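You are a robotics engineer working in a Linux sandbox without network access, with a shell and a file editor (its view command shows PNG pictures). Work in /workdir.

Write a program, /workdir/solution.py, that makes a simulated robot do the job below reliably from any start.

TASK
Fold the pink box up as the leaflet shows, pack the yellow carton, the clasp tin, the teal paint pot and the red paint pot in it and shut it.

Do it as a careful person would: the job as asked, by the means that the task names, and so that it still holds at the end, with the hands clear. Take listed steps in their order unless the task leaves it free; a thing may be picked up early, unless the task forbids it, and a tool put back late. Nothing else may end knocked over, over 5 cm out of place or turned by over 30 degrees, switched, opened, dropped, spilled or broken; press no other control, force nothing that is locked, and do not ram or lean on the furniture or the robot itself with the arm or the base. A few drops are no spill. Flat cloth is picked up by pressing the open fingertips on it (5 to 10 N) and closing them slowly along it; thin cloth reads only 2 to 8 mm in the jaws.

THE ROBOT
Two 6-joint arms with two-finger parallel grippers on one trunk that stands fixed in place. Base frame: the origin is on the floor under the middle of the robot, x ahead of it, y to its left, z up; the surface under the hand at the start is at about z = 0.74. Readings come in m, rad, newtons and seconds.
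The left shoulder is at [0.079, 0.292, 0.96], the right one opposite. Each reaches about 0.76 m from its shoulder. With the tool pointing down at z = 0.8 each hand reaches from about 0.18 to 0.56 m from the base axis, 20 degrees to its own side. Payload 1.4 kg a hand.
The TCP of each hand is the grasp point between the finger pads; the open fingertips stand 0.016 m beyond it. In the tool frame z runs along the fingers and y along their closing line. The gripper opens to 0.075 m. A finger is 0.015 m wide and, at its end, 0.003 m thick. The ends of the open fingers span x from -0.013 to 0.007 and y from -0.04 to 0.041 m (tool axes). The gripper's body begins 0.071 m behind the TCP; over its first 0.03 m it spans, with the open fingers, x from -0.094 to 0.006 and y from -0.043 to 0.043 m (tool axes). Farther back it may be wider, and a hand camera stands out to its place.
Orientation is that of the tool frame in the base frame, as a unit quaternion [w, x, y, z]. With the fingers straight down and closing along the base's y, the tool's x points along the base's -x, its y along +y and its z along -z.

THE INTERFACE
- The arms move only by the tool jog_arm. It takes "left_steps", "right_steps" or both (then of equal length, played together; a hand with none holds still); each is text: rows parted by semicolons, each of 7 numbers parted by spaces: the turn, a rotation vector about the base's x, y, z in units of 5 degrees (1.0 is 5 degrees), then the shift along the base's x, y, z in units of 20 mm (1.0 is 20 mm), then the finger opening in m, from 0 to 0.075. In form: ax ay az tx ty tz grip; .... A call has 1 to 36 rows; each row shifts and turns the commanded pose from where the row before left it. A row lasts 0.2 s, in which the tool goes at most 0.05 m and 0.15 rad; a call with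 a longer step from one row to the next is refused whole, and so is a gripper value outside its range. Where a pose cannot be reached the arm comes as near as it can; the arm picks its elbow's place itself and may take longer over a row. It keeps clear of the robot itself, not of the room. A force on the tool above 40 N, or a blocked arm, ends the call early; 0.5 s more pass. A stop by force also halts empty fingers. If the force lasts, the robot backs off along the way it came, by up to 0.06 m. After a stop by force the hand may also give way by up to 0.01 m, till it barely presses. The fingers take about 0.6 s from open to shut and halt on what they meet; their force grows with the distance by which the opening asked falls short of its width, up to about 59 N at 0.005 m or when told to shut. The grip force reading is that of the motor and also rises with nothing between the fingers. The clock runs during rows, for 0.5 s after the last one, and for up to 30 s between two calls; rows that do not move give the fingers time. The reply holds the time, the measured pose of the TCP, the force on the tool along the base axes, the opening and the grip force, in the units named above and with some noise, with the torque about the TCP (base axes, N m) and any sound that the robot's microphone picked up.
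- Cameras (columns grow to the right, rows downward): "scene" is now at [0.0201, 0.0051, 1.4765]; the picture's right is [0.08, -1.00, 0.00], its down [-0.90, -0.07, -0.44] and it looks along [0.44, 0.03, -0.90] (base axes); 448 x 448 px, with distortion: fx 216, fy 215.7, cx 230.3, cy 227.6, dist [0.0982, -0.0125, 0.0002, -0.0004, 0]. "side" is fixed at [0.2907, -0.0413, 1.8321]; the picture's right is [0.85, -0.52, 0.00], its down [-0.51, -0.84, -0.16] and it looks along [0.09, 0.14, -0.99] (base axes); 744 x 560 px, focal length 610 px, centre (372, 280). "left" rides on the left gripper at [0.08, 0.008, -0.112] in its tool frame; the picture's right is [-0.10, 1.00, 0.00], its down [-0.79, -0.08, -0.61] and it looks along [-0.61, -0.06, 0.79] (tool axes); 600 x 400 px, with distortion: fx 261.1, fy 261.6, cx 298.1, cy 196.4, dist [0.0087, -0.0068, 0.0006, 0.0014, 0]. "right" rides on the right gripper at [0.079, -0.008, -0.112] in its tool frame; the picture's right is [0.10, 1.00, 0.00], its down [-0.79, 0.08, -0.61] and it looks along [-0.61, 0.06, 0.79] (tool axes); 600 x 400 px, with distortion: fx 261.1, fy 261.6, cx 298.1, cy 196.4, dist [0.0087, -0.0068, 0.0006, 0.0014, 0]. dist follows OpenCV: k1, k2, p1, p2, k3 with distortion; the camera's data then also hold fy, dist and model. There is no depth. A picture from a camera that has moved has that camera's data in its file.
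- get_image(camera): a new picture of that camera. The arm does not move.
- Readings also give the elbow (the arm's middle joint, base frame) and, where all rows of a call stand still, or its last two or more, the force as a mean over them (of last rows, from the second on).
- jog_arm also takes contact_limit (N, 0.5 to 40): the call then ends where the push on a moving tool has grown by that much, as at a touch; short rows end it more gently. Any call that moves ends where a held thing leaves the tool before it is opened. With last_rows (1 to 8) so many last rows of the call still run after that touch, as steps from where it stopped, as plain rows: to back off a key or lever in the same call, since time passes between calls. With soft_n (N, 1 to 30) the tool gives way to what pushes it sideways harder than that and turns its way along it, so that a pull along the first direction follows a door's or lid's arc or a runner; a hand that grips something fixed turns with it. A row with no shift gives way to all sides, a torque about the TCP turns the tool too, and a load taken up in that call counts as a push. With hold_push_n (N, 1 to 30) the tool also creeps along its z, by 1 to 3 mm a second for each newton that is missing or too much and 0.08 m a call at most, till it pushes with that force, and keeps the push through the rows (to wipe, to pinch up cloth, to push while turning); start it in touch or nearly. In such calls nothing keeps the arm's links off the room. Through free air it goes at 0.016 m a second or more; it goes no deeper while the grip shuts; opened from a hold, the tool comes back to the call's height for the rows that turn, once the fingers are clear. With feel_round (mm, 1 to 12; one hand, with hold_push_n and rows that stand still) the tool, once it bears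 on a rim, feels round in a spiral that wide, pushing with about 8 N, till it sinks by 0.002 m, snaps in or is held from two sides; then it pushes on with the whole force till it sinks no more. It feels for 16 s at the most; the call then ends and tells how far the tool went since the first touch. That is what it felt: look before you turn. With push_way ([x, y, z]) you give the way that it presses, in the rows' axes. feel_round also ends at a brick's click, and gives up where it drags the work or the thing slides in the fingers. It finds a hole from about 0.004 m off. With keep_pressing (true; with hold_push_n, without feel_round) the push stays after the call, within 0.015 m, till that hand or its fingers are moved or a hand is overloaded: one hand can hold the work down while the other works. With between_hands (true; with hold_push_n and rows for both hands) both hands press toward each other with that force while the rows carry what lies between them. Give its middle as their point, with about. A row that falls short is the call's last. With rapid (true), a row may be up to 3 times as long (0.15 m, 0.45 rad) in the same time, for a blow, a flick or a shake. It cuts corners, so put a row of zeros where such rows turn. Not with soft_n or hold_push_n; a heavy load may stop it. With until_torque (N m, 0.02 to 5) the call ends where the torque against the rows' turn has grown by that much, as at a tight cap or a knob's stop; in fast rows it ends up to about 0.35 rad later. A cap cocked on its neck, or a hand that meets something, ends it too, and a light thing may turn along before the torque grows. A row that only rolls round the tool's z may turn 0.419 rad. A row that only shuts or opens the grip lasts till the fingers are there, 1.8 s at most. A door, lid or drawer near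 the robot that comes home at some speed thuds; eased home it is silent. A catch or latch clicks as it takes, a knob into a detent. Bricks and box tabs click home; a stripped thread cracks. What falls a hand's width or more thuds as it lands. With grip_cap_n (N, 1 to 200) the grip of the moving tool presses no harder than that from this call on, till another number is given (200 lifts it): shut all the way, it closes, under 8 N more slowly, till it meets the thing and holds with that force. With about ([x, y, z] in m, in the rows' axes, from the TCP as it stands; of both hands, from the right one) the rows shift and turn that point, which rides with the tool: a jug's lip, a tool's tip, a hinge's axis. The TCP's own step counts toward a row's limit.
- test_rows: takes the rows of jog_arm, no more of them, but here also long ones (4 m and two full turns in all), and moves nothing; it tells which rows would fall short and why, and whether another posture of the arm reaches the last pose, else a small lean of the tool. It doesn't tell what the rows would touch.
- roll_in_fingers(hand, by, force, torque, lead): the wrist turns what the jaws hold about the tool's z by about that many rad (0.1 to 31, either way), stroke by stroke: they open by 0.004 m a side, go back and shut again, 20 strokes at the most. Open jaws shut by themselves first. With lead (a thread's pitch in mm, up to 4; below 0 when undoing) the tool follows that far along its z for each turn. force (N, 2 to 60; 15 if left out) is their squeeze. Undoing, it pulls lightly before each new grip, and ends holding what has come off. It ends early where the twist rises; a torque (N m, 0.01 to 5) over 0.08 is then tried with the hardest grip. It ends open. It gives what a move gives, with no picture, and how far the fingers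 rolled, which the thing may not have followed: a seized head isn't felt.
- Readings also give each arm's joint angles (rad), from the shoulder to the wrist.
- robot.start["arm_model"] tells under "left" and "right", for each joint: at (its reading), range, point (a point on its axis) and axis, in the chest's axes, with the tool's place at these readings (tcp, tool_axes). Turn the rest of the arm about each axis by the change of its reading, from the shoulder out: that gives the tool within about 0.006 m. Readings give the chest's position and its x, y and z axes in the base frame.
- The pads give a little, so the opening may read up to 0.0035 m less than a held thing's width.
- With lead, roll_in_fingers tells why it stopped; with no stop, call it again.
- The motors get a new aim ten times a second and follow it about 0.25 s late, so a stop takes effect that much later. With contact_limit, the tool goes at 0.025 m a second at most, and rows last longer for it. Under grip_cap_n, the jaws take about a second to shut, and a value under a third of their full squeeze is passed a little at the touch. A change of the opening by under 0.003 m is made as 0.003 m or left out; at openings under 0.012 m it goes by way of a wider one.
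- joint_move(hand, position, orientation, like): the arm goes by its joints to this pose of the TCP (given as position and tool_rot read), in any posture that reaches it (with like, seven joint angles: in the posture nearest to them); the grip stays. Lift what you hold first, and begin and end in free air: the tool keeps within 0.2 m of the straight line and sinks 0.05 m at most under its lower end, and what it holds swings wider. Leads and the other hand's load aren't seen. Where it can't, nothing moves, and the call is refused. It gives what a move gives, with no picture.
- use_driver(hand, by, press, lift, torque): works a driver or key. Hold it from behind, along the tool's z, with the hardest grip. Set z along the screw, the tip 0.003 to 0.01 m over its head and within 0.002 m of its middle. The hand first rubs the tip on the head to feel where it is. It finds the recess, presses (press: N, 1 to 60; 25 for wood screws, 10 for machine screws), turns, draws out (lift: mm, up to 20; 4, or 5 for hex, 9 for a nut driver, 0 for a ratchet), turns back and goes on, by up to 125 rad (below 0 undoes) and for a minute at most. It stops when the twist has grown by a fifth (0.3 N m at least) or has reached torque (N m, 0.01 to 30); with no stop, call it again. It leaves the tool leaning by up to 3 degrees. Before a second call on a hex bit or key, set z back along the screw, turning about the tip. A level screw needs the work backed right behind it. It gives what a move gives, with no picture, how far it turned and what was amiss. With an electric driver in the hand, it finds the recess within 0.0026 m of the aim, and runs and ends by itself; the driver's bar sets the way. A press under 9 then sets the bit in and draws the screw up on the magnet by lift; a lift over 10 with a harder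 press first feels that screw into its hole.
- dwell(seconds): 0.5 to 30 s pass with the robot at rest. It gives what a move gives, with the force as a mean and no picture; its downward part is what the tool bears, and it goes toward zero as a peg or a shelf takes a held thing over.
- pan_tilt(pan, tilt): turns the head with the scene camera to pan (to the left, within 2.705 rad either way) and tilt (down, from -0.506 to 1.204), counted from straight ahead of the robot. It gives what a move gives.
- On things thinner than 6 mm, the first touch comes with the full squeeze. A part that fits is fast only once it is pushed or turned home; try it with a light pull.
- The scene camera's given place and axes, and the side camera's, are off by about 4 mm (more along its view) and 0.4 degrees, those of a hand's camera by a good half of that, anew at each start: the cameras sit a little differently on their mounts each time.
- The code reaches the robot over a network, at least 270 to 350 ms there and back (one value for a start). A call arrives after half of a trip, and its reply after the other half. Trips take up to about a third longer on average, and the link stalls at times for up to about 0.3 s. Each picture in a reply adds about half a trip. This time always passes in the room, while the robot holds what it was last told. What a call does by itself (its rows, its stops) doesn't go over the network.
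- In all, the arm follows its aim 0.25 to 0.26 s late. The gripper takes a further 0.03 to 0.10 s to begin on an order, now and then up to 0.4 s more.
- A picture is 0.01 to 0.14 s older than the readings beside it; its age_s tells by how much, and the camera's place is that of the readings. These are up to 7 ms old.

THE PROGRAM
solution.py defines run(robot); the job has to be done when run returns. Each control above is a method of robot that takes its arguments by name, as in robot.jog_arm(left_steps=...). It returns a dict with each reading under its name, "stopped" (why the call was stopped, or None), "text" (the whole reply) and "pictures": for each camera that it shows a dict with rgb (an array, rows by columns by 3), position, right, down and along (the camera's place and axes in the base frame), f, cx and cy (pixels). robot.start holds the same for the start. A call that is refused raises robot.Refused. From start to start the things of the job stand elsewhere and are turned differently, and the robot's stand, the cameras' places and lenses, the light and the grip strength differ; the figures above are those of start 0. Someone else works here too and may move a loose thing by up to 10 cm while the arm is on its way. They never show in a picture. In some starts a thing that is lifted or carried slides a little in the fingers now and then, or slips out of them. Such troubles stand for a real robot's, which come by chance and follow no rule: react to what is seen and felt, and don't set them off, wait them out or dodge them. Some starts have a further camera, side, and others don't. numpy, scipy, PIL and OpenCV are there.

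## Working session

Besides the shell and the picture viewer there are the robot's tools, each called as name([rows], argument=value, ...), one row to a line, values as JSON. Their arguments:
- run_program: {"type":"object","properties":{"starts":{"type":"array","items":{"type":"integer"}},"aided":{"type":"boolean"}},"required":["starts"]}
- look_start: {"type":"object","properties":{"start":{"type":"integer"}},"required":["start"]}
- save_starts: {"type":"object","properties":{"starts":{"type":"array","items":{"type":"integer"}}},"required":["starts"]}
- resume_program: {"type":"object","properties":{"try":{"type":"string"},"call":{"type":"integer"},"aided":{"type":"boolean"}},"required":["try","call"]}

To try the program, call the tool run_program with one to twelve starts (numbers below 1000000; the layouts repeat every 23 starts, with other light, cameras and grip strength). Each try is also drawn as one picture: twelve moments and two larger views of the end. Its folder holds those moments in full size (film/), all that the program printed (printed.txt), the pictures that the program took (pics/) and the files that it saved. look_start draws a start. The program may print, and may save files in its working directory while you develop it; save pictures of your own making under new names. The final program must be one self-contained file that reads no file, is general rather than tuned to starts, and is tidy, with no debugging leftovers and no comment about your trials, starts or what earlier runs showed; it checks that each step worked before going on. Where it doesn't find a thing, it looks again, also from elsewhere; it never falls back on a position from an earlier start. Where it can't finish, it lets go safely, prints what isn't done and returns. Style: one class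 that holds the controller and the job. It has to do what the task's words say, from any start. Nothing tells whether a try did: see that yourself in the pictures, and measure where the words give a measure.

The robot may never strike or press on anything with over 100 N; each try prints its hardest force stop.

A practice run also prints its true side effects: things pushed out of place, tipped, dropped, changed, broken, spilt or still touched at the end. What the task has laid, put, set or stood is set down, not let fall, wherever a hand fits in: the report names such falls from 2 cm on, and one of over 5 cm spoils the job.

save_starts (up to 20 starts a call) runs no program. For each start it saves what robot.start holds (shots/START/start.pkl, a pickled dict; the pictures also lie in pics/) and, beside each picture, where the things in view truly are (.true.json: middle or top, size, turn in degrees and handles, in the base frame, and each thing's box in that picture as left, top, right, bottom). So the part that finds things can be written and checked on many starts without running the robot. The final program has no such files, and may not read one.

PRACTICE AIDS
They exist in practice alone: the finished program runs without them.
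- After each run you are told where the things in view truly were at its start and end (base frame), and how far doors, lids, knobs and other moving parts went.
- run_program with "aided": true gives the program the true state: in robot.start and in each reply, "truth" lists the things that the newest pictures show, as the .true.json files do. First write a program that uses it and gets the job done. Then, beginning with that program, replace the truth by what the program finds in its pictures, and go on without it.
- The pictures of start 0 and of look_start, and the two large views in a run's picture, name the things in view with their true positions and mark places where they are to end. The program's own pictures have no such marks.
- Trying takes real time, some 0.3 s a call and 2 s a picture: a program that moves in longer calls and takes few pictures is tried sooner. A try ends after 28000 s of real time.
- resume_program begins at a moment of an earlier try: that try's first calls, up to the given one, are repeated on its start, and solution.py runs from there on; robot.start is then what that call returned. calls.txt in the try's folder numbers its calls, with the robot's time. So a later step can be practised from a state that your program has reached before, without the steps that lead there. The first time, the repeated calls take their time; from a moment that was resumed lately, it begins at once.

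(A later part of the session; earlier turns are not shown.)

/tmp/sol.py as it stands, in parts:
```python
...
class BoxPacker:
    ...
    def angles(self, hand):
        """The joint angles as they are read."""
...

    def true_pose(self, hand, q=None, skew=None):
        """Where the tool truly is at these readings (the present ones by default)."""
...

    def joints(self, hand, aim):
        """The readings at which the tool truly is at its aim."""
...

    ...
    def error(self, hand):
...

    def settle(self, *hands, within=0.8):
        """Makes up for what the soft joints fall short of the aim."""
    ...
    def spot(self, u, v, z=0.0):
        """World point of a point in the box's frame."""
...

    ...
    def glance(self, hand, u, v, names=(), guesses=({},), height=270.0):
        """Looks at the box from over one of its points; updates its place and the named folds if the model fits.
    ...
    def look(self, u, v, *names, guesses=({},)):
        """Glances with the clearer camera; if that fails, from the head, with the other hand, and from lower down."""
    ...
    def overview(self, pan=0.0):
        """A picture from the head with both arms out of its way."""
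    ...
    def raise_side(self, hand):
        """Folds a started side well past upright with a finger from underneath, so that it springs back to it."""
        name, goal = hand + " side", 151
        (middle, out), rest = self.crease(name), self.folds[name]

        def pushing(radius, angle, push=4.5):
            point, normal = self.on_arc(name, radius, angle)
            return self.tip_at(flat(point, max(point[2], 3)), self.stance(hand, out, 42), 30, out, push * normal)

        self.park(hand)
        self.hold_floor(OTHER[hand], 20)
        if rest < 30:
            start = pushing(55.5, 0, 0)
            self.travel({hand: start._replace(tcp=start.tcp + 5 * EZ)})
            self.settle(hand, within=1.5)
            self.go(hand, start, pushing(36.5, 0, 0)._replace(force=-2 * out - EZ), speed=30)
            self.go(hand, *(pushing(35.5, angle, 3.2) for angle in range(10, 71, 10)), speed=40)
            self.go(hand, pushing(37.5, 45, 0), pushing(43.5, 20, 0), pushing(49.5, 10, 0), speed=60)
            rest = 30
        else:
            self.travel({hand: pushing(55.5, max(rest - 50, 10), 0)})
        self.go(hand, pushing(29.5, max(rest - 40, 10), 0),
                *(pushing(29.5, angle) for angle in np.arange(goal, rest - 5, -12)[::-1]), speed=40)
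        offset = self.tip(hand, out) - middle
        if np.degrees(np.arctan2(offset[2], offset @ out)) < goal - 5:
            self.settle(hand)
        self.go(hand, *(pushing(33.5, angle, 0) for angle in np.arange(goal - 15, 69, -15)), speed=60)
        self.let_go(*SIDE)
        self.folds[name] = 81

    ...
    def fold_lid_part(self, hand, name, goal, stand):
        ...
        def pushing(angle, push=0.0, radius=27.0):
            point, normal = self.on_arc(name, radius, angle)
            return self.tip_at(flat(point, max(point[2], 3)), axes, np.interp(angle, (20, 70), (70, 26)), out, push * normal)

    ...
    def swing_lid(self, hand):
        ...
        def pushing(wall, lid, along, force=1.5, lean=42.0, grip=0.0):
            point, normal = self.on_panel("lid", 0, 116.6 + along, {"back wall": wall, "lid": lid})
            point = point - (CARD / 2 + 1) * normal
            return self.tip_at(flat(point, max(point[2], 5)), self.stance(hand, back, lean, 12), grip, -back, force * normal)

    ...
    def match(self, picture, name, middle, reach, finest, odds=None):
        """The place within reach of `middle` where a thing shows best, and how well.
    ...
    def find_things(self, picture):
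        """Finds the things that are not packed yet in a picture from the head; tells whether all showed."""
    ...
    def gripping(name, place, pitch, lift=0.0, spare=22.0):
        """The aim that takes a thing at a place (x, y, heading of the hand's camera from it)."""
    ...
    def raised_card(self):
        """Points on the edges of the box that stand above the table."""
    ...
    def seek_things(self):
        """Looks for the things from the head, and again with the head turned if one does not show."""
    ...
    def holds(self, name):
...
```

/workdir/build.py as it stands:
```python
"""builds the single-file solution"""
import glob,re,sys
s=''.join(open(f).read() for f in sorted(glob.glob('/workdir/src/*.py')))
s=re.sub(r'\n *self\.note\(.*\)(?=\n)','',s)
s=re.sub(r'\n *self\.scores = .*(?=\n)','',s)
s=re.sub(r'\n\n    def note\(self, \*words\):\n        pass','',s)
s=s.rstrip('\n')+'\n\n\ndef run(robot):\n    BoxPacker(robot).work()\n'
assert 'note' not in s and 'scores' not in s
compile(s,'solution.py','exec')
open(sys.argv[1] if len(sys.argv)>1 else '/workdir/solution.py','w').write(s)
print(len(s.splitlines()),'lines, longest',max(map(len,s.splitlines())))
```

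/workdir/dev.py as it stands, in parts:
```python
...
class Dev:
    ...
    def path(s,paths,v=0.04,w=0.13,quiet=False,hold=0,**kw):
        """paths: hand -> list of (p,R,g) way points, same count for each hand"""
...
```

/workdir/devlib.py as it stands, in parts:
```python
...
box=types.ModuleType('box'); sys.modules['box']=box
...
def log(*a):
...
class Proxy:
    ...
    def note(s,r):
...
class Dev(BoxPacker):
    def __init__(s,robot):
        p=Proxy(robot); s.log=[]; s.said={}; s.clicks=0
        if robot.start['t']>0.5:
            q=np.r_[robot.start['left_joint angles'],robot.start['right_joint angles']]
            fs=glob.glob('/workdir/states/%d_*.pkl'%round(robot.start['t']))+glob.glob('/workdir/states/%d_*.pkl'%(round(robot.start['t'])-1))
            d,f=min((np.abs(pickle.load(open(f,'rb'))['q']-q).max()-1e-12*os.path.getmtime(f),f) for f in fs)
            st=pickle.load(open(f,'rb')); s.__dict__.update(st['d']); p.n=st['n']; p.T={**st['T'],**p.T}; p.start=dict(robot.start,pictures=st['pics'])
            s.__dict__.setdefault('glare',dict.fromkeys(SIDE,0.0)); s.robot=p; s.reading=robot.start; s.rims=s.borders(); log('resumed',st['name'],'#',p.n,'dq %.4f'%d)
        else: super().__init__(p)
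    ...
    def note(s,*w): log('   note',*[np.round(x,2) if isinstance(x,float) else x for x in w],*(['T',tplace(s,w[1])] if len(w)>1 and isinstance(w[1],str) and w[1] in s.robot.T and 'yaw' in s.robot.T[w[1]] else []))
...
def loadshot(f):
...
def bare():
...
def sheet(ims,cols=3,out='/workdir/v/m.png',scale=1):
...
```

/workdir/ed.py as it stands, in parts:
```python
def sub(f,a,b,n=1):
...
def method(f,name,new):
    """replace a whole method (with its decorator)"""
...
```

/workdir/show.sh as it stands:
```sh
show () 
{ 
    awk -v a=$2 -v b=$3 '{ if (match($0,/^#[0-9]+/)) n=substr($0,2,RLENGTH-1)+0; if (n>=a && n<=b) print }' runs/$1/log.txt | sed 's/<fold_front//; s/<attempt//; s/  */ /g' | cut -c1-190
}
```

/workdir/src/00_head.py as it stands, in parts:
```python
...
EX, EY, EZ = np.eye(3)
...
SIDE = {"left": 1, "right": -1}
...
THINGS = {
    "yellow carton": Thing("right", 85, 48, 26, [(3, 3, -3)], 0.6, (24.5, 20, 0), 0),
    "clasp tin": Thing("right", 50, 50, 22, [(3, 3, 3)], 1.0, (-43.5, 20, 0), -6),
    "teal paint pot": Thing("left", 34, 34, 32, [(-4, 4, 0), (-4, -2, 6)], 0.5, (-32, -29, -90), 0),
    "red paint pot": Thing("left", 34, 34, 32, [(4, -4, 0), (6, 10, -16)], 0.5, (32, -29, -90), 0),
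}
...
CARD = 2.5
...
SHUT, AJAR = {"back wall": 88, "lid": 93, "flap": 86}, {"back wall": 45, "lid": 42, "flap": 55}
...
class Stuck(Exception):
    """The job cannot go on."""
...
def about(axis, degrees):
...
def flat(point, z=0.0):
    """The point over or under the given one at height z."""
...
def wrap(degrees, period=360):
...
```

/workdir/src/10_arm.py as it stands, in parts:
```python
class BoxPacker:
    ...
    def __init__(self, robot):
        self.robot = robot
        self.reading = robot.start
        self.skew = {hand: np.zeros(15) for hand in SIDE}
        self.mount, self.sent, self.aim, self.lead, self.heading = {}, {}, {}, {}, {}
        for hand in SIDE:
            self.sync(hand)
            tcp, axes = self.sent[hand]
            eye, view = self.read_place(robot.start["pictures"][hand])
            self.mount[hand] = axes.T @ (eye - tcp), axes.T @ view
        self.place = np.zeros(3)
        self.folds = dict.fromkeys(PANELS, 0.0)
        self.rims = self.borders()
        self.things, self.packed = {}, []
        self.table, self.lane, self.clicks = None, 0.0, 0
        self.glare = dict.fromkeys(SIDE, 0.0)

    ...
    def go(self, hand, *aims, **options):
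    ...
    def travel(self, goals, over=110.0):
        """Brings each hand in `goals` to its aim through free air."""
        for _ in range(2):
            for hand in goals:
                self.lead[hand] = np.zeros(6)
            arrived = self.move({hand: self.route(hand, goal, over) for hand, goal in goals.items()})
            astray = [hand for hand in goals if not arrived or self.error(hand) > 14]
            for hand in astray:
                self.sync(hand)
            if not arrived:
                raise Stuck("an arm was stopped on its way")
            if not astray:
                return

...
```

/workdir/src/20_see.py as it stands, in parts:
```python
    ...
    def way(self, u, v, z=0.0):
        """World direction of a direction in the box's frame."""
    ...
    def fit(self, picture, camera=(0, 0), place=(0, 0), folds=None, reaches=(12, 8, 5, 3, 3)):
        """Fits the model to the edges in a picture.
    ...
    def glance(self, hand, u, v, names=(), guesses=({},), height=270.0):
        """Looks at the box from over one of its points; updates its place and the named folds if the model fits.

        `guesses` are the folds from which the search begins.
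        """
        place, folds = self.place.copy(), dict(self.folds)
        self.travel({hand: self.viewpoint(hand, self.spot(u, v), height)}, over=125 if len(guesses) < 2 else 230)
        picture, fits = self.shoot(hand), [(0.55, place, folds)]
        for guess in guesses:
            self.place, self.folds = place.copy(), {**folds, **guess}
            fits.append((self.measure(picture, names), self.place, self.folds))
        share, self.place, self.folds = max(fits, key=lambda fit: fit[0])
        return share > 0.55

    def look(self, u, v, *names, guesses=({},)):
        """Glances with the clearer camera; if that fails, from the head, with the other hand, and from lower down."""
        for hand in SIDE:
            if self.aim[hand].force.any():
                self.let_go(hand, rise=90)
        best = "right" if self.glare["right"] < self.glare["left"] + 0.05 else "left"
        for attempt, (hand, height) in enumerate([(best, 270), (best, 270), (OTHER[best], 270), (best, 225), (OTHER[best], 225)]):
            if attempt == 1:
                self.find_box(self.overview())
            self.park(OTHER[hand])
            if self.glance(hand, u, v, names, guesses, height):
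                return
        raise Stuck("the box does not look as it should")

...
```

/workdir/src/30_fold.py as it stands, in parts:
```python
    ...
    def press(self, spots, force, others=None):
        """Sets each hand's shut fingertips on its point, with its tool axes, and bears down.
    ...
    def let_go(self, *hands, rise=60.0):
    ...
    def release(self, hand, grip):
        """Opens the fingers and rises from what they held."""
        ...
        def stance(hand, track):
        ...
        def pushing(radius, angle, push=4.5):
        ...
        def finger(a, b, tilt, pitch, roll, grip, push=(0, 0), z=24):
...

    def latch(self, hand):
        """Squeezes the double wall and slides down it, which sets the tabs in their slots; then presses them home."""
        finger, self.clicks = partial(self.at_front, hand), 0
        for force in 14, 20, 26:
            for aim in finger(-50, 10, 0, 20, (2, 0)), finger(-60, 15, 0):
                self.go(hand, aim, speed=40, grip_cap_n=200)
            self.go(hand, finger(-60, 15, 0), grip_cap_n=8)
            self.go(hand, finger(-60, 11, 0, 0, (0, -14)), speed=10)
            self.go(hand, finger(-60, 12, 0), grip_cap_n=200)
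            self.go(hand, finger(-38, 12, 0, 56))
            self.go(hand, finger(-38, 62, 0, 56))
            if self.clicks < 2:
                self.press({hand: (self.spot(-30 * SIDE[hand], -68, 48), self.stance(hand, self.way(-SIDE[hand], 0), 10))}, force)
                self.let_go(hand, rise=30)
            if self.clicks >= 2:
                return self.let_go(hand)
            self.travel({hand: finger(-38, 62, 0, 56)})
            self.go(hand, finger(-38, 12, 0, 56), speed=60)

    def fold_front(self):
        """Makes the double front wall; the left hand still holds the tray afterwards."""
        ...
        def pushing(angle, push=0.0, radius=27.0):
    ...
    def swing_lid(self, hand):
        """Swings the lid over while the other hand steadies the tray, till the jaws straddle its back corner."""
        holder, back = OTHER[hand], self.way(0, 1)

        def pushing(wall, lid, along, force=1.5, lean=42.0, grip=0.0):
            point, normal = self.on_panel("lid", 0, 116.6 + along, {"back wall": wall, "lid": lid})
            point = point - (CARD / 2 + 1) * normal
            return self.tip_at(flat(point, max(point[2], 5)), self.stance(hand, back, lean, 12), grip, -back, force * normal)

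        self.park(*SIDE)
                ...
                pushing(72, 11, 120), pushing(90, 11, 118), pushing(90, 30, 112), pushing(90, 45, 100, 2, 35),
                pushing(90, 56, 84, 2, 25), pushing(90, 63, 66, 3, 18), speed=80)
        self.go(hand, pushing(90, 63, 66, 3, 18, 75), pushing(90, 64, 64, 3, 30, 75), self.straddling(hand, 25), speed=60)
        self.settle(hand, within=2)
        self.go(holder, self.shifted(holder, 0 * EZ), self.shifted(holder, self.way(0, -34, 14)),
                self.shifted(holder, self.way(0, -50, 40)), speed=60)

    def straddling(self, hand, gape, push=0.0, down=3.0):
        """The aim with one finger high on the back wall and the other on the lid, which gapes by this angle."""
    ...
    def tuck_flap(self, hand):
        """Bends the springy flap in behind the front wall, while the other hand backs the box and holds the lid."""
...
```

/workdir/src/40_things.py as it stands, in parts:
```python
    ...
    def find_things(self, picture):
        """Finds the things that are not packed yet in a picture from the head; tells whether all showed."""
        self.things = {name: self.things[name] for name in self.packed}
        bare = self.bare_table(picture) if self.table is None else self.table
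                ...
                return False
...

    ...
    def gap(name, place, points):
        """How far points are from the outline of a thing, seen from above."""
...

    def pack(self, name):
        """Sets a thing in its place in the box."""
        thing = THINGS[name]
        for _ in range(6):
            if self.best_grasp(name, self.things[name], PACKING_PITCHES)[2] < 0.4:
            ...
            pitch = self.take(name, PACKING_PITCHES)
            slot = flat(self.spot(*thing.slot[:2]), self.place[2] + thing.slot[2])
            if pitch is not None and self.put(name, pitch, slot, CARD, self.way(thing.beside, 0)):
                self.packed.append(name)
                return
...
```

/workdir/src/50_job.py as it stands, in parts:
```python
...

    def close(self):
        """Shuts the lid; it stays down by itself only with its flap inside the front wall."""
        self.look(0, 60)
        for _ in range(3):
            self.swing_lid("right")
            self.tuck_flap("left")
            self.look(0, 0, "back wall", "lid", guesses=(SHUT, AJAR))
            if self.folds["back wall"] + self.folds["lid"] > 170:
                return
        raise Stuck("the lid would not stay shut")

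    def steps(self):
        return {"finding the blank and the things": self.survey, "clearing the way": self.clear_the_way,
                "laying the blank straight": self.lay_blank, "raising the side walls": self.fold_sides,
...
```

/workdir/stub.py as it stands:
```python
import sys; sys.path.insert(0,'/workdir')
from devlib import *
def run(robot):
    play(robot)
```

```bash
cd /workdir; . ./show.sh; for s in 47 49 52 53 54 55 58 59; do echo "- $s"; grep " swing_lid" runs/058_start$s/log.txt | head -2 | sed 's/<close//; s/<attempt//; s/  */ /g' | cut -c1-150;  grep "LOOK" runs/058_start$s/log.txt | tail -2 | sed 's/  */ /g' | cut -c1-120; done; python - <<'EOF'
from devlib import *
b=bare(); ims=[]
for f in ['058_start57/shot_435','058_start47/shot_708','058_start49/'+sorted(os.path.basename(x)[:-4] for x in glob.glob('runs/058_start49/shot_*'))[-1]]:
    d=loadshot('runs/'+f+'.pkl'); ims.append(d['pic']['rgb'])
sheet(ims,3,scale=0.8)
EOF
```

```text
- 47
#648 t1262 swing_lid r tip [-0.6 7.1 79.2] err [-0.6 -6.3 0.8] F [-1 0 1] w0 BW=90 LID=67 | 407 103 1 y180 t0
#649 t1265 swing_lid r tip [ 3. 42.6 64.9] err [ 2.5 1.3 10.9] F [ 1 13 28] w74 LBE=92 RBE=92 LID=54 | 407 103 1 y180 t0
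 LOOK #708 share 0.73 [ 404.5 83.2 -194. ] err [ 0.5 5.2 -360. ] BW 92/52 LID 88/58
 LOOK #708 share 0.66 [ 403.4 83.6 -192.7] err [ -0.6 5.6 -358.7] BW 78/52 LID 102/58
- 49
#378 t754 swing_lid r tip [-2.4 9. 79.8] err [-2.5 -4.4 1.4] F [5 5 1] w0 BW=90 LID=62 | 397 102 1 y-180 t0
#379 t756 swing_lid r tip [-0. 44. 50.8] err [-0.1 2.3 -2.9] F [0 0 1] w75 LBE=90 RBE=90 LID=67 | 397 102 1 y-180 t0
 LOOK #398 share 0.81 [ 402.2 105.8 -180. ] err [ 5.2 1.8 -0. ] BW 84/88 LID 94/94
 LOOK #398 share 0.81 [ 402.1 105.9 -180. ] err [5.1 1.9 0. ] BW 83/88 LID 95/94
- 52
#449 t870 swing_lid r tip [-1.2 9. 79.3] err [-1.1 -4.4 0.8] F [-2 0 3] w0 BW=90 LID=63 | 394 25 1 y179 t0
#450 t872 swing_lid r tip [ 1.2 43.3 52.1] err [ 1.2 1.6 -1.7] F [-1 1 4] w75 LBE=90 RBE=90 LID=65 | 394 25 1 y179 t0
 LOOK #470 share 0.82 [ 401.6 32.9 -180.7] err [ 7.6 2.9 -359.7] BW 84/88 LID 95/95
 LOOK #470 share 0.82 [ 401.6 33. -180.7] err [ 7.6 3. -359.7] BW 84/88 LID 95/95
- 53
#451 t866 swing_lid r tip [-1.7 11. 79.8] err [-1.8 -2.4 1.4] F [5 5 2] w0 BW=90 LID=63 | 412 104 1 y-180 t0
#452 t868 swing_lid r tip [ 0.8 44.6 51.2] err [ 0.6 2.9 -2.6] F [-4 -2 1] w75 LBE=90 RBE=90 LID=67 | 412 104 1 y-180 t0
 LOOK #474 share 0.84 [ 403. 108.5 -179.9] err [-9. 1.5 0.1] BW 84/87 LID 94/94
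 LOOK #474 share 0.84 [ 403. 108.6 -179.9] err [-9. 1.6 0.1] BW 84/87 LID 94/94
- 54
#380 t754 swing_lid r tip [-0.6 8.1 79.5] err [-0.5 -5.2 1. ] F [5 2 2] w0 BW=90 LID=64 | 403 31 1 y-180 t0
#381 t756 swing_lid r tip [ 1.8 43.3 51.8] err [ 1.7 1.6 -1.9] F [0 0 5] w75 LBE=90 RBE=90 LID=67 | 403 31 1 y-180 t0
 LOOK #402 share 0.85 [ 400.8 36.6 -178.9] err [-2.2 -0.4 0.1] BW 86/89 LID 93/93
 LOOK #402 share 0.84 [ 400.9 36.8 -178.9] err [-2.1 -0.2 0.1] BW 86/89 LID 93/93
- 55
#455 t903 swing_lid r tip [ 0.8 8.3 80.9] err [ 0.8 -5. 2.4] F [3 1 4] w0 BW=90 LID=63 | 405 25 1 y-179 t0
#456 t905 swing_lid r tip [ 3.9 44.1 53.2] err [ 3.8 2.4 -0.5] F [0 1 5] w75 LBE=90 RBE=90 LID=65 | 405 25 1 y-179 t0
 LOOK #478 share 0.79 [ 403.6 34.1 -179.3] err [-3.4 3.1 -0.3] BW 85/89 LID 94/93
 LOOK #478 share 0.79 [ 403.6 34.2 -179.3] err [-3.4 3.2 -0.3] BW 85/89 LID 94/93
- 58
#394 t793 swing_lid r tip [-0.2 12. 80.7] err [-0.2 -1.5 2.3] F [4 4 2] w0 BW=90 LID=61 | 408 58 1 y179 t0
#395 t795 swing_lid r tip [ 1.7 44.2 54. ] err [1.5 2.6 0.1] F [-1 -1 4] w75 LBE=90 RBE=90 LID=64 | 408 58 1 y179 t0
 LOOK #417 share 0.83 [ 404. 66.3 -180.2] err [ -5. 6.3 -359.2] BW 84/88 LID 95/95
 LOOK #417 share 0.83 [ 404. 66.4 -180.2] err [ -5. 6.4 -359.2] BW 83/88 LID 96/95
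- 59
#413 t809 swing_lid r tip [ 0.2 8.6 80. ] err [ 0.1 -4.8 1.6] F [-3 -1 2] w0 BW=90 LID=63 | 407 54 1 y-180 t0
#414 t812 swing_lid r tip [ 2.8 43.1 53. ] err [ 2.6 1.4 -0.8] F [0 1 4] w75 LBE=90 RBE=90 LID=65 | 407 54 1 y-180 t0
 LOOK #435 share 0.82 [ 405.6 58.9 -180.1] err [-3.4 0.9 -0.1] BW 84/88 LID 94/93
 LOOK #435 share 0.82 [ 405.7 59. -180. ] err [-3.3 1. -0. ] BW 84/88 LID 95/93
```

View /workdir/v/m.png

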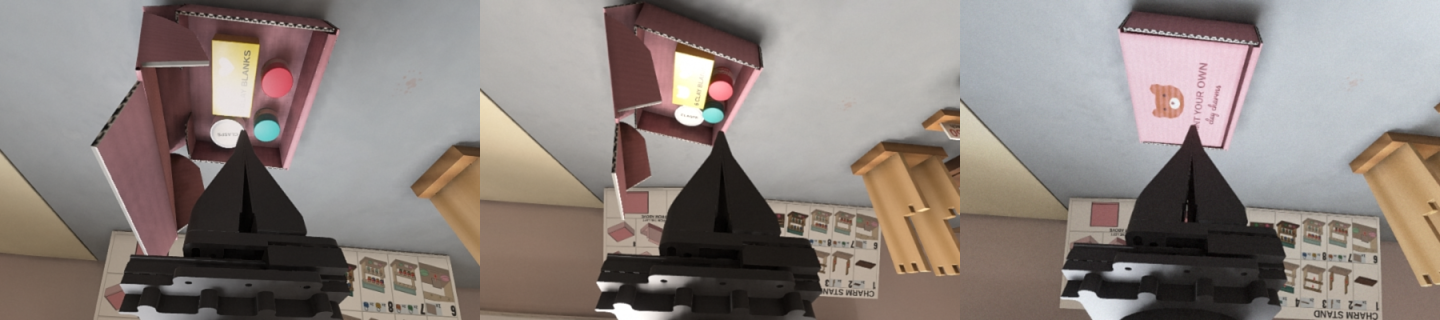

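```bash
cd /workdir; python - <<'EOF'
from devlib import *
for s in (47,49,52,53,54,55,57,58,59):
    L=[l for l in open(f'runs/058_start{s}/log.txt') if 'LOOK' in l]
    ns=sorted({int(l.split('#')[1].split()[0]) for l in L})
    mark=[int(l.split()[4]) for l in open(f'runs/058_start{s}/log.txt') if 'MARK pack_all' in l][0]
    for n in [n for n in ns if n>mark]:
        d=loadshot(f'runs/058_start{s}/shot_{n:03d}.pkl'); b=bare(); b.folds=d['folds']
        pl=[l for l in L if '#%d '%n in l][-1]; b.place=np.array([float(x) for x in pl.split('[')[1].split(']')[0].split()])
        b.things={k:flat(b.spot(*t.slot[:2]),b.place[2]+t.slot[2]) for k,t in THINGS.items()}
        o=[]
        for k in THINGS:
            p,sc=b.match(d['pic'],k,b.things[k],13,1.3); o.append('%.2f(%.0f)'%(sc,np.linalg.norm(p[:2]-b.things[k][:2])))
        print(s,n,'lid %.0f'%d['T']['lid']['now'],*o)
EOF
```

```text
47 643 lid -0 0.64(8) 0.62(14) 0.78(10) 0.44(4)
47 676 lid 58 0.81(8) 0.65(14) 0.81(8) 0.39(5)
47 708 lid 58 0.70(19) 0.38(20) 0.68(16) 0.40(13)
49 373 lid -0 0.62(4) 0.62(9) 0.76(5) 0.38(4)
49 398 lid 94 0.30(15) 0.50(19) 0.21(8) 0.18(19)
52 444 lid -0 0.73(4) 0.65(7) 0.74(4) 0.50(3)
52 470 lid 95 0.36(18) 0.40(11) 0.22(14) 0.19(13)
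53 445 lid -0 0.65(2) 0.62(8) 0.78(7) 0.49(2)
53 474 lid 94 0.29(16) 0.46(17) 0.19(5) 0.19(22)
54 376 lid -0 0.77(2) 0.67(7) 0.75(3) 0.44(4)
54 402 lid 93 0.36(17) 0.42(19) 0.23(13) 0.20(13)
55 450 lid -0 0.85(3) 0.74(10) 0.78(4) 0.36(3)
55 478 lid 93 0.39(22) 0.43(14) 0.23(9) 0.23(19)
57 404 lid -0 0.78(6) 0.72(13) 0.77(5) 0.37(4)
57 435 lid 57 0.76(5) 0.65(13) 0.76(6) 0.38(4)
58 389 lid -0 0.59(5) 0.56(7) 0.74(4) 0.48(3)
58 417 lid 95 0.32(16) 0.51(23) 0.19(8) 0.16(11)
59 408 lid -0 0.68(4) 0.68(8) 0.75(4) 0.53(5)
59 435 lid 93 0.36(14) 0.43(25) 0.22(7) 0.20(15)
```

```bash
cd /workdir; python - <<'EOF'
from ed import *
method('f','latch','''
    def latch(self, hand):
        """Squeezes the double wall and slides down it, which drags the tabs into their slots; then presses them home."""
        finger, self.clicks = partial(self.at_front, hand), 0
        self.go(hand, finger(-50, 10, 0, 20, (2, 0)), speed=40)
        for squeeze, force in (10, 24), (12, 28), (14, 30):
            self.go(hand, finger(-57, 12, 0, 16), finger(-57, 20, 0, 16), speed=40, grip_cap_n=200)
            self.go(hand, finger(-61, 20, 0), grip_cap_n=squeeze)
            self.go(hand, finger(-61, 18, 0, 0, (0, -force / 2)), finger(-61, 10, 0, 0, (0, -force)), speed=10)
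            self.go(hand, finger(-61, 9, 0))
            if self.clicks >= 2:
                break
        self.go(hand, finger(-38, 12, 0, 56), grip_cap_n=200)
        self.go(hand, finger(-38, 62, 0, 56))
        for u in 30, -30:
            if self.clicks < 2:
                self.press({hand: (self.spot(-u * SIDE[hand], -68, 48), self.stance(hand, self.way(-SIDE[hand], 0), 10))}, 22)
                self.let_go(hand, rise=15)
        self.let_go(hand)
''')
sub('a','''            astray = [hand for hand in goals if not arrived or self.error(hand) > 14]
''','''            astray = [hand for hand, goal in goals.items() if not arrived or self.error(hand) > 6.5
                      or np.abs(self.joints(hand, goal) - self.angles(hand)).max() > 0.025]
''')
sub('f','''        self.go(hand, pushing(90, 63, 66, 3, 18, 75), pushing(90, 64, 64, 3, 30, 75), self.straddling(hand, 25), speed=60)
        self.settle(hand, within=2)
''','''        self.go(hand, pushing(90, 63, 60, 2, 18, 75), pushing(90, 64, 57, 2, 32, 75), self.straddling(hand, 25), speed=60)
        if self.error(hand) > 8.5:
            raise Stuck("the jaws did not get round the back of the box")
        self.settle(hand, within=2)
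''')
sub('f','pushing(90, 63, 66, 3, 18), speed=80)','pushing(90, 63, 66, 2, 18), speed=80)')
sub('s','''        """Looks at the box from over one of its points; updates its place and the named folds if the model fits.

        `guesses` are the folds from which the search begins.
        """''','''        """Looks at the box from over one of its points; updates its place and the named folds if the model fits.

        `guesses` are the folds from which the search begins. Gives the picture, or None if it does not fit.
        """''')
sub('s','        return share > 0.55\n','        return picture if share > 0.55 else None\n')
sub('s','''            if self.glance(hand, u, v, names, guesses, height):
                return
''','''            picture = self.glance(hand, u, v, names, guesses, height)
            if picture:
                return picture
''')
method('t','put','''
    def bring(self, name, pitch, goal, floor=0.0, beside=np.zeros(3)):
        """Carries the gripped thing low over what is in the way and down to its goal; tells whether it got there."""
        hand, card = THINGS[name].hand, self.raised_card()
        tcp, axes = self.true_pose(hand)
        start = flat(tcp + axes @ (-3, 0, 7), np.degrees(np.arctan2(axes[1, 0], axes[0, 0])))
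        base = np.array([60, 300 * SIDE[hand]])
        homes = [np.degrees(np.arctan2(*(base - place[:2])[::-1])) for place in (start, goal)]
        swing = wrap(homes[1] - homes[0]) + wrap(goal[2] - homes[1]) - wrap(start[2] - homes[0])
        parts = np.linspace(0, 1, 3 + int(np.linalg.norm(goal[:2] - start[:2]) / 25 + abs(swing) / 20))
        places = start + parts[:, None] * (*(goal + beside - start)[:2], swing)
        lifts = [max(30, card[self.gap(name, place, card) < 35, 2].max(initial=0),
                     *(THINGS[other].height for other in self.things if other != name)) + 11 for place in places]
        aims = [self.gripping(name, place, pitch, lift)._replace(grip=0) for place, lift in zip(places, lifts)]
        if not (self.go(hand, *aims, speed=140, laden=True) and self.holds(name)):
            return False
        self.settle(hand, within=1.2)
        down = self.gripping(name, goal, pitch, floor)._replace(grip=0)
        if not (self.go(hand, down._replace(tcp=down.tcp + beside + 10 * EZ), down, speed=60, laden=True)
                and self.holds(name) and self.error(hand) < 8):
            return False
        self.settle(hand, within=1.5)
        return True

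    def put(self, name, pitch, goal, floor=0.0, beside=np.zeros(3)):
        """Sets the gripped thing down at its goal, or else where it came from; tells whether it got to its goal."""
        thing = THINGS[name]
        done = self.bring(name, pitch, goal, floor, beside)
        if not done and self.holds(name):
            self.bring(name, pitch, self.things[name])
        self.release(thing.hand, thing.width + 9)
        self.things[name] = goal
        if not done:
            self.seek_things()
        return done
''')
method('j','pack_all','''
    def showing(self, picture):
        """How clearly a picture shows each thing at its place in the box."""
        self.things = {name: self.slot(name) for name in THINGS}
        return {name: self.match(picture, name, place, 13, 1.3)[1] for name, place in self.things.items()}

    def pack_all(self):
        """Packs the things; those that then do not show in the box are looked for on the table."""
        self.seek_things()
        for _ in range(3):
            for name in THINGS:
                if name not in self.packed:
                    self.pack(name)
            self.packed = [name for name, score in self.showing(self.look(0, 30)).items() if score > 0.3]
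            if len(self.packed) < len(THINGS):
                self.find_things(self.overview())
                self.packed = [name for name in THINGS if name not in self.things or self.inside(self.things[name])]
            if len(self.packed) == len(THINGS):
                return
        raise Stuck("the things would not stay in the box")
''')
method('j','close','''
    def close(self):
        """Shuts the lid; it stays down by itself only with its flap inside the front wall."""
        if self.folds["back wall"] > 30:
            self.look(0, 0, "back wall", "lid", guesses=(SHUT, AJAR))
        self.folds.update(AJAR)
        self.swing_lid("right")
        self.tuck_flap("left")
        picture = self.look(0, 0, "back wall", "lid", guesses=(SHUT, AJAR))
        self.note("showing", self.showing(picture))
        if self.folds["back wall"] + self.folds["lid"] < 170 or np.mean(list(self.showing(picture).values())) > 0.45:
            raise Stuck("the lid did not stay shut")
''')
sub('t','''    def pack(self, name):''','''    def slot(self, name):
        """The place and heading that a thing is to have in the box."""
        u, v, heading = THINGS[name].slot
        return flat(self.spot(u, v), self.place[2] + heading)

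    def inside(self, place):
        return (np.abs((place - self.place)[:2] @ about(EZ, self.place[2])[:2, :2]) < (80, 65)).all()

    def pack(self, name):''')
sub('t','''            slot = flat(self.spot(*thing.slot[:2]), self.place[2] + thing.slot[2])
            if pitch is not None and self.put(name, pitch, slot, CARD, self.way(thing.beside, 0)):''','''            if pitch is not None and self.put(name, pitch, self.slot(name), CARD, self.way(THINGS[name].beside, 0)):''')
sub('t','''        """Sets a thing in its place in the box."""
        thing = THINGS[name]
''','''        """Sets a thing in its place in the box."""
''')
EOF
grep -n "AJAR\|SHUT" src/*.py | cut -c1-170; grep -h "LOOK" runs/058_start{49,52,53,54,55,57,58,59}/log.txt | grep " FL " | sed 's/.*\] //' | tr '\n' ';'; grep -h "MARK pack_all" runs/058*/log.txt | sed 's/.*\(BW=[0-9]*\).*\(FL=[0-9]*\).*/\1 \2/' | cut -c1-60
```

```text
src/00_head.py:94:SHUT, AJAR = {"back wall": 88, "lid": 93, "flap": 86}, {"back wall": 45, "lid": 42, "flap": 55}
src/30_fold.py:452:        self.folds.update(SHUT)
src/50_job.py:40:            self.look(0, 0, "back wall", "lid", guesses=(SHUT, AJAR))
src/50_job.py:41:        self.folds.update(AJAR)
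src/50_job.py:44:        picture = self.look(0, 0, "back wall", "lid", guesses=(SHUT, AJAR))
FL 55/52;FL 55/52;FL 55/51;FL 59/54;FL 59/56;FL 58/54;FL 55/52;FL 56/53;== MARK pack_all call 640 t1237 LS=90 RS=89 LFE=90 RFE=90 LB
== MARK pack_all call 370 t728 LS=90 RS=89 LFE=90 LBE=80 RBE
== MARK pack_all call 441 t846 LS=90 RS=89 LFE=90 RFE=90 LBE
== MARK pack_all call 442 t840 LS=90 RS=89 LFE=90 RFE=90 LBE
== MARK pack_all call 373 t730 LS=90 RS=89 LFE=90 RFE=90 LBE
== MARK pack_all call 447 t877 LS=90 RS=89 LFE=90 RFE=90 LBE
== MARK pack_all call 401 t769 LS=90 RS=89 LFE=90 RFE=90 LBE
== MARK pack_all call 386 t767 LS=90 RS=89 LFE=90 RFE=90 LBE
== MARK pack_all call 405 t784 LS=90 RS=89 LFE=90 RFE=90 LBE
```

```bash
cd /workdir; python - <<'EOF'
from ed import *
sub('a','self.things, self.packed = {}, []','self.things, self.packed = {}, {}')
sub('t','self.things = {name: self.things[name] for name in self.packed}','self.things = dict(self.packed)')
sub('t','self.packed.append(name)','self.packed[name] = self.slot(name)')
sub('j','''            self.packed = [name for name, score in self.showing(self.look(0, 30)).items() if score > 0.3]
            if len(self.packed) < len(THINGS):
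                self.find_things(self.overview())
                self.packed = [name for name in THINGS if name not in self.things or self.inside(self.things[name])]
''','''            self.packed = {name: self.slot(name) for name, score in self.showing(self.look(0, 30)).items() if score > 0.3}
            if len(self.packed) < len(THINGS):
                self.find_things(self.overview())
                places = {name: self.things.get(name, self.slot(name)) for name in THINGS}
                self.packed = {name: place for name, place in places.items() if self.inside(place)}
''')
sub('d',"s.__dict__.setdefault('glare',dict.fromkeys(SIDE,0.0));","s.__dict__.setdefault('glare',dict.fromkeys(SIDE,0.0)); s.packed={k:s.things[k] for k in s.packed};")
EOF
grep -h ">>" runs/058*/log.txt | sed 's/#[0-9]*//; s/row [0-9]*//g' | cut -c1-110 | sort | uniq -c | sort -rn; grep -A1 ">>.*\(limit\|reach\|block\)" runs/058*/log.txt | grep -v ">>\|^--" | cut -c10-90; grep -A1 "left the tool" runs/058*/log.txt | grep -c "put<"; grep "note seen" runs/058*/log.txt | awk '{for(i=1;i<=NF;i++) if ($i=="T") {if ($(i-1)>12 || $(i-2)<0.55) print}}' | sed 's/  */ /g' | cut -c10-120
```

```text
     15    >>  stopped in  (right hand): the held thing left the tool; the commanded pose is now the measured one
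      9    >>  heard: click, click
      4    >>  stopped in  (left hand): the force on the tool passed its limit at 40 N (the readings are from after th
      2    >>  stopped in  (right hand): the force on the tool passed its limit at 45 N (the readings are from after t
      2    >>  stopped in  (right hand): the force on the tool passed its limit at 44 N (the readings are from after t
      2    >>  stopped in  (right hand): the force on the tool passed its limit at 40 N (the readings are from after t
      1    >>  right hand out of reach, approached as far as the arm can:  (: the arm would meet the other arm; short 
start47/log.txt-#652 t1268 move l tip [  0.2 -68.1  44.6] err [ 0.1 -2.  -3.2] F 
start47/log.txt-#684 t1327 move l tip [ -0.3 -72.5  38.1] err [-0.2 -6.1 -9.4] F 
start47/log.txt-#686 t1331 move l tip [ -0.7 -75.6  32. ] err [ -0.6  -8.8 -15. ]
start47/log.txt-#698 t1352 tuck_flap<close<attempt STOP r tip [-3.2 -6.7 78.8] er
start50/log.txt-#102 t208 slide<lay_blank<attempt STOP l tip [ 26.2 257.7   4.9] 
start50/log.txt-#118 t240 slide<lay_blank<attempt STOP l tip [ 10.5 265.    3.7] 
start50/log.txt-#353 t687 travel<glance<fold_front STOP r tip [ 22.3 -37.9 144.4]
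start52/log.txt-#279 t530 fold_lid_part<repeat<fold_lid STOP l tip [-106.4  187.2
start52/log.txt-#298 t570 fold_lid_part<repeat<fold_lid STOP l tip [-102.5  186.1
start55/log.txt-#144 t282 move r tip [41.5 -7.4 -1.3] err [ 8.9 -7.1 -3.6] F [ 2 
start57/log.txt-#412 t799 move l tip [ -0.2 -66.3  44.4] err [-0.2 -0.2 -3.4] F [
1
start47/log.txt: note seen yellow carton [ 343. -344.5 -1. ] 0.49 11.24 T [ 352. -343. 180.]
start47/log.txt: note seen red paint pot [521. 326.5 0. ] 0.81 13.2 T [ 530. 323. -167.]
start53/log.txt: note seen yellow carton [ 565. -137. 44.] 0.82 12.3 T [ 575. -137. 44.]
start53/log.txt: note seen clasp tin [ 382. -150.5 0. ] 0.69 15.66 T [ 394. -148. 115.]
start53/log.txt: note seen clasp tin [ 365. -342.5 0. ] 0.6 12.35 T [ 379. -341. 70.]
start56/log.txt: note seen yellow carton [ 566.5 -155.5 8. ] 0.69 53.6 T [ 573. -157. 9.]
start56/log.txt: note seen clasp tin [ 354.5 -153.5 0. ] 0.68 13.42 T [ 356. -149. 8.]
```

```bash
cd /workdir; . ./show.sh; show 058_start52 272 283 | sed 's/[LR][FB]E=[0-9]* //g; s/<repeat//; s/<fold_lid / /' | cut -c1-200; echo; show 058_start55 138 150 | sed 's/<repeat//; s/<fold_sides//' | cut -c1-200; grep -B2 -A2 "left the tool" runs/058*/log.txt | grep "put<" | cut -c10-160
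```

```text
#272 t514 fold_lid_part r tip [ 50.3 181. 9.4] err [ 5. -1.9 -2.2] F [ 9 -4 26] w25 | 350 -35 21 y-91 t16
#273 t517 fold_lid_part r tip [ 80.2 181.6 38.4] err [-1. -1.3 -0.3] F [ 0 1 -1] w26 RW=100 | 350 -35 21 y-91 t16
#274 t519 fold_lid_part l tip [ 11.5 178.7 40.1] err [-0.5 2.4 -4.7] F [ 4 5 -2] w0 | 348 -35 9 y-90 t6
#275 t520 let_go<fold_lid_part l tip [ 11.2 177.3 100.1] err [-0.9 1. -4.6] F [ 0 1 -3] w0 r tip [ 80.5 181.8 98.4] err [-0.7 -1.1 -0.3] F [ 0 -1 -3] w26 | 348 -36 1 y-90 t0
#276 t524 travel<park<fold_lid_part l tip [-314.9 -93.5 262.4] err [-0.1 -1.2 -2.6] F [1 0 3] w0 r tip [245.5 -92.7 266.8] err [0.2 1.3 1.8] F [0 1 1] w26 | 348 -36 1 y-90 t0
#277 t528 travel<fold_lid_part l tip [-122.2 183.5 26.2] err [-0.2 0.4 -0.3] F [-1 -2 4] w70 r tip [-13. 171.1 54.9] err [-1.1 -1. 1.2] F [ 1 -4 3] w0 | 348 -36 1 y-90 t0
#278 t529 settle<fold_lid_part r tip [-11.6 172.6 53.2] err [ 0.4 0.5 -0.5] F [ 1 -4 1] w0 | 348 -36 1 y-90 t0
 >> #279 stopped in row 3 (left hand): the force on the tool passed its limit at 40 N (the readings are from after the stop); the commanded pose is now the measured one
#279 t530 fold_lid_part STOP l tip [-106.4 187.2 26.5] err [0. 0. 0.] F [1 3 0] w70 | 348 -36 1 y-90 t0
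#280 t534 fold_lid_part r tip [ -7.5 179. -3.2] err [ 4.4 -5.7 -5.5] F [ 3 -4 26] w0 | 350 -36 20 y-91 t15
#281 t536 fold_lid_part l tip [-73.4 186. 47.3] err [10.1 3. 11.1] F [ 0 5 -2] w48 | 351 -36 20 y-91 t15
#282 t537 settle<fold_lid_part l tip [-79.2 182. 40.4] err [ 4.6 -0.9 4.6] F [0 2 1] w48 | 351 -36 20 y-90 t15
#283 t538 settle<fold_lid_part l tip [-82.8 182.9 37.6] err [ 1.2 -0.1 1.9] F [ 0 -2 2] w48 | 351 -36 20 y-90 t15

#138 t272 raise_side l tip [-94.3 0. 39.6] err [-5.2 -0.1 -4.3] F [-4 -1 -4] w31 LS=53 | 381 -40 1 y-87 t0
#139 t273 raise_side l tip [-127.4 -1.3 18.1] err [-3. -1.2 -0.4] F [ 0 -5 2] w31 LS=24 | 381 -40 1 y-87 t0
#140 t277 raise_side l tip [-65.3 -1.8 18.9] err [-14.2 -1.7 -7.1] F [-15 -5 11] w32 LS=114 | 381 -40 1 y-87 t0
#141 t278 settle<raise_side l tip [-63.2 -2.7 18.9] err [-12.2 -2.7 -7.1] F [-14 2 12] w32 | 381 -42 1 y-87 t0
#142 t280 settle<raise_side l tip [-58.6 -3.7 20.1] err [-7.9 -3.6 -6.1] F [-17 -5 12] w32 | 381 -47 1 y-87 t0
 >> #143 stopped in row 1 (right hand): the force on the tool passed its limit at 40 N (the readings are from after the stop); the commanded pose is now the measured one
#144 t282 move r tip [41.5 -7.4 -1.3] err [ 8.9 -7.1 -3.6] F [ 2 -1 21] w0 LS=76 FW=0 | 381 -55 1 y-86 t0
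#144 t282 settle<raise_side STOP l tip [-59.9 -3.5 19. ] err [-0.7 0.1 -0.8] F [-2 1 1] w31 | 381 -55 1 y-86 t0
#145 t284 raise_side l tip [-82.4 -0.6 44. ] err [ 2.2 -0.6 0.4] F [ 0 3 -1] w31 LS=63 | 381 -55 1 y-86 t0
#146 t286 let_go<raise_side l tip [-82.9 -1.4 103.9] err [ 1.7 -1.4 0.3] F [ 1 0 -3] w31 r tip [35.5 -1.6 59.6] err [ 3.3 -1.6 -2.8] F [-2 3 -2] w0 | 381 -55 1 y-86 t0
#147 t290 travel<park<raise_side r tip [ 236.7 -129.8 262.6] err [ 2.2 1.3 -2.3] F [-1 1 2] w0 | 381 -55 1 y-86 t0
#148 t292 travel<press<hold_floor l tip [-25.7 1.6 12.7] err [6. 1.6 0.1] F [-1 -2 3] w0 | 381 -55 1 y-86 t0
#149 t293 settle<press<hold_floor l tip [-32.4 -1.6 11.1] err [-0.4 -1.5 -1.4] F [ 3 5 -2] w0 | 381 -55 1 y-86 t0
#150 t294 settle<press<hold_floor l tip [-33.7 -0.7 12.2] err [-1.7 -0.6 -0.3] F [ 0 1 -3] w0 | 381 -55 1 y-86 t0
start56/log.txt-#51 t98 put<put_aside<clear_the_way STOP r tip [300.5  25.8  48.2] err [0. 0. 0.] F [-2 -6  0] w20  | 364 108 1 y-62 t0
start56/log.txt-#52 t99 release<put<put_aside r tip [300.7  25.7  48.4] err [ 0.2 -0.   0.2] F [1 0 0] w0  | 364 108 1 y-62 t0
```

```bash
cd /workdir; . ./show.sh; show 058_start55 129 138 | sed 's/<repeat//; s/<fold_sides//' | cut -c1-170; show 058_start55 151 185 | sed 's/<repeat//; s/<fold_sides//' | grep "LOOK\| raise_side" | cut -c1-170;  for s in 49 52 53 54 57 58 59 47 50 56; do echo -n "$s: "; grep " raise_side" runs/058_start$s/log.txt | grep "S=1[0-9][0-9]" | sed 's/  */ /g' | sed 's/.*\(tip.*\) w3. \(.*\)|.*/\1 \2/' | tr '\n' ';'; echo; done | cut -c1-200
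```

```text
#129 t255 travel<park<look l tip [-321.7 -109.4 265.3] err [ 0.9 -1. 0.3] F [1 0 1] w75 | 381 -40 1 y-87 t0
#130 t257 travel<glance<look r tip [ -6.5 14.8 133.1] err [1.6 0.2 2.8] F [ 4 -5 -2] w0 | 381 -40 1 y-87 t0
 LOOK #131 share 0.98 [374.6 -39.6 -87.1] err [-6.4 0.4 -0.1] LS 21/21 RS 20/14
#132 t260 travel<press<hold_floor r tip [32. 2.2 12.9] err [0. 2.1 0.4] F [ 1 -1 2] w0 | 381 -40 1 y-87 t0
#133 t261 settle<press<hold_floor r tip [31.6 -0.6 12.5] err [-0.3 -0.5 -0. ] F [ 0 3 -1] w0 | 381 -40 1 y-87 t0
#134 t263 press<hold_floor<raise_side r tip [36.3 -3.9 -0.9] err [ 4.1 -3.9 -3.3] F [-1 3 16] w0 | 381 -40 1 y-87 t0
#135 t266 travel<raise_side l tip [-128.8 -1.8 18.1] err [ 2.1 -1.8 0.1] F [-1 -2 3] w31 | 381 -40 1 y-87 t0
#136 t267 settle<raise_side l tip [-131.1 0.1 17.8] err [-0.2 0.1 -0.2] F [1 0 1] w31 | 381 -40 1 y-87 t0
#137 t269 raise_side l tip [-110.9 1.4 14.7] err [0.8 1.4 1.6] F [ 0 -3 1] w31 | 381 -40 1 y-87 t0
#138 t272 raise_side l tip [-94.3 0. 39.6] err [-5.2 -0.1 -4.3] F [-4 -1 -4] w31 LS=53 | 381 -40 1 y-87 t0
#157 t305 raise_side r tip [125.5 -0.5 9.9] err [12.9 -0.5 -2.5] F [21 3 15] w31 RS=-0 | 381 -53 1 y-86 t0
#158 t308 raise_side r tip [81. -1.6 48.6] err [-7.2 -1.6 4. ] F [ 1 5 -4] w30 RS=9 | 381 -52 1 y-86 t0
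#159 t310 raise_side r tip [119.6 -0.5 21.4] err [-4.4 -0.6 2.5] F [-1 0 0] w30 | 381 -52 1 y-86 t0
#160 t314 raise_side r tip [47.7 -2.1 26.7] err [-2.4 -2.1 -0. ] F [ 1 -4 2] w30 | 381 -52 1 y-86 t0
#161 t316 raise_side r tip [80.5 -1.2 46.2] err [-4. -1.1 2.5] F [-1 -2 0] w30 | 381 -52 1 y-86 t0
 LOOK #165 share 0.98 [372.8 -50.3 -87. ] err [-7.2 1.7 -1. ] LS 67/63 RS 22/9
#171 t338 raise_side l tip [-49.5 -0.5 29.3] err [ 0.5 -0.5 2.5] F [-9 -4 10] w30 LS=138 LFE=-6 LBE=-6 | 380 -53 1 y-86 t0
#175 t344 raise_side l tip [-84.7 -0.9 39.9] err [ 0. -0.9 -3.6] F [ 1 5 -2] w30 LS=80 LFE=-2 LBE=-2 | 380 -53 1 y-86 t0
#184 t361 raise_side r tip [111.2 0.3 10.5] err [-0.8 0.3 -2.4] F [ 3 3 -1] w30 RS=16 | 380 -53 1 y-86 t0
#185 t363 raise_side r tip [89.8 0.4 38.4] err [ 0.8 0.3 -5.5] F [ 6 5 -4] w30 RS=64 | 380 -53 1 y-86 t0
49: tip [-54.8 -0.7 24.1] err [-4.4 -0.7 -2.3] F [-9 -3 13] LS=137 LFE=-4 LBE=-4 FW=0 ;tip [55.5 -0.5 25.8] err [ 5.1 -0.4 -0.7] F [11 -3 13] RS=139 RFE=-7 RBE=-7 ;
52: tip [-55.6 -1.5 26.9] err [-5.1 -1.4 0.5] F [-7 -2 11] LS=137 LFE=-4 LBE=-4 FW=0 ;tip [56.7 -2.8 27.8] err [ 6.3 -2.8 1.3] F [ 8 -1 10] RS=138 RFE=-5 RBE=-5 ;
53: tip [-55.3 -0.9 26. ] err [-4.8 -0.9 -0.4] F [-6 0 9] LS=136 LFE=-2 LBE=-2 FW=0 ;tip [59.4 -2.4 26. ] err [ 8.9 -2.3 -0.4] F [12 -1 13] RS=139 RFE=-7 RBE=-7 ;
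54: tip [-53.4 -1.5 26.8] err [-3. -1.4 0.3] F [-7 1 10] LS=138 LFE=-5 LBE=-5 FW=0 ;tip [56.5 -0.4 26.5] err [ 6.1 -0.3 0.1] F [ 9 1 12] RS=139 RFE=-7 RBE=-7 ;
57: tip [-52.9 -1.5 27.5] err [-2.6 -1.4 0.9] F [-8 2 10] LS=139 LFE=-7 LBE=-7 FW=0 ;tip [57.3 -2.5 25.2] err [ 6.9 -2.5 -1.3] F [10 -3 14] RS=139 RFE=-7 RBE=-7 ;
58: tip [-64.8 -1.1 20.5] err [-13.8 -1.1 -5.5] F [-11 -3 12] LS=123 ;tip [64.1 -1.5 21.2] err [13.2 -1.3 -4.8] F [17 -1 18] RS=140 RFE=-10 RBE=-10 ;tip [68. 0.8 48.8] err [-15.9 0.9 4.6] F [1 3 0] RS
59: tip [-55.5 -1.5 25.1] err [-5.1 -1.5 -1.3] F [-8 -2 11] LS=137 LFE=-3 LBE=-3 FW=0 ;tip [58.1 -2. 25.5] err [ 7.6 -1.8 -0.8] F [13 2 13] RS=140 RFE=-9 RBE=-9 ;
47: tip [-55. -1.8 25.6] err [-4.6 -1.9 -0.8] F [-7 -3 9] LS=136 LFE=-2 LBE=-2 FW=0 ;tip [57.2 -2.2 26.2] err [ 6.7 -1.8 -0.2] F [11 -3 12] RS=139 RFE=-7 RBE=-7 ;
50: tip [-56.7 -1.9 24.5] err [-6.2 -1.7 -1.9] F [-9 -2 12] LS=137 LFE=-4 LBE=-4 FW=0 ;tip [57.3 -1.7 27.2] err [ 6.8 -1.7 0.8] F [11 1 12] RS=139 RFE=-8 RBE=-8 ;tip [72.7 3.1 46.3] err [-11.4 2.9 2.3
56: tip [-56. -1.6 24.1] err [-5.5 -1.6 -2.3] F [-7 -1 10] LS=136 LFE=-2 LBE=-2 ;tip [56.4 -1.8 26. ] err [ 6. -1.7 -0.5] F [12 -3 13] RS=139 RFE=-8 RBE=-8 FW=0 ;
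```

```bash
cd /workdir; python - <<'EOF'
from ed import *
sub('f','''                *(pushing(29.5, angle) for angle in np.arange(goal, rest - 5, -12)[::-1]), speed=40)''','''                *(pushing(33, angle, np.interp(angle, (90, 140), (4.5, 8))) for angle in np.arange(goal, rest - 5, -12)[::-1]),
                speed=40)''')
sub('f','self.go(hand, pushing(29.5, max(rest - 40, 10), 0),','self.go(hand, pushing(31, max(rest - 40, 10), 0),')
sub('f','''        def pushing(radius, angle, push=4.5):''','''        def pushing(radius, angle, push=0.0):''')
sub('f','pushing(55.5, 0, 0)','pushing(55.5, 0)'); sub('f','pushing(36.5, 0, 0)','pushing(36.5, 0)')
sub('f','pushing(37.5, 45, 0), pushing(43.5, 20, 0), pushing(49.5, 10, 0)','pushing(37.5, 45), pushing(43.5, 20), pushing(49.5, 10)')
sub('f','pushing(55.5, max(rest - 50, 10), 0)','pushing(55.5, max(rest - 50, 10))'); sub('f','pushing(31, max(rest - 40, 10), 0)','pushing(31, max(rest - 40, 10))')
sub('f','pushing(33.5, angle, 0)','pushing(35, angle)')
sub('f','max(point[2], 3)), axes, np.interp(angle, (20, 70)','max(point[2], 7)), axes, np.interp(angle, (20, 70)')
sub('f','max(point[2], 5)), self.stance(hand, back, lean, 12)','max(point[2], 10)), self.stance(hand, back, lean, 12)')
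EOF
cp stub.py solution.py; python dry.py 2>&1 | tail -2 | cut -c1-150; python build.py /tmp/sol.py
```

```text
                   ^^^^^^^^^^^^^^^^^^^
AttributeError: 'Fake' object has no attribute 'pan_tilt'
1607 lines, longest 142
```

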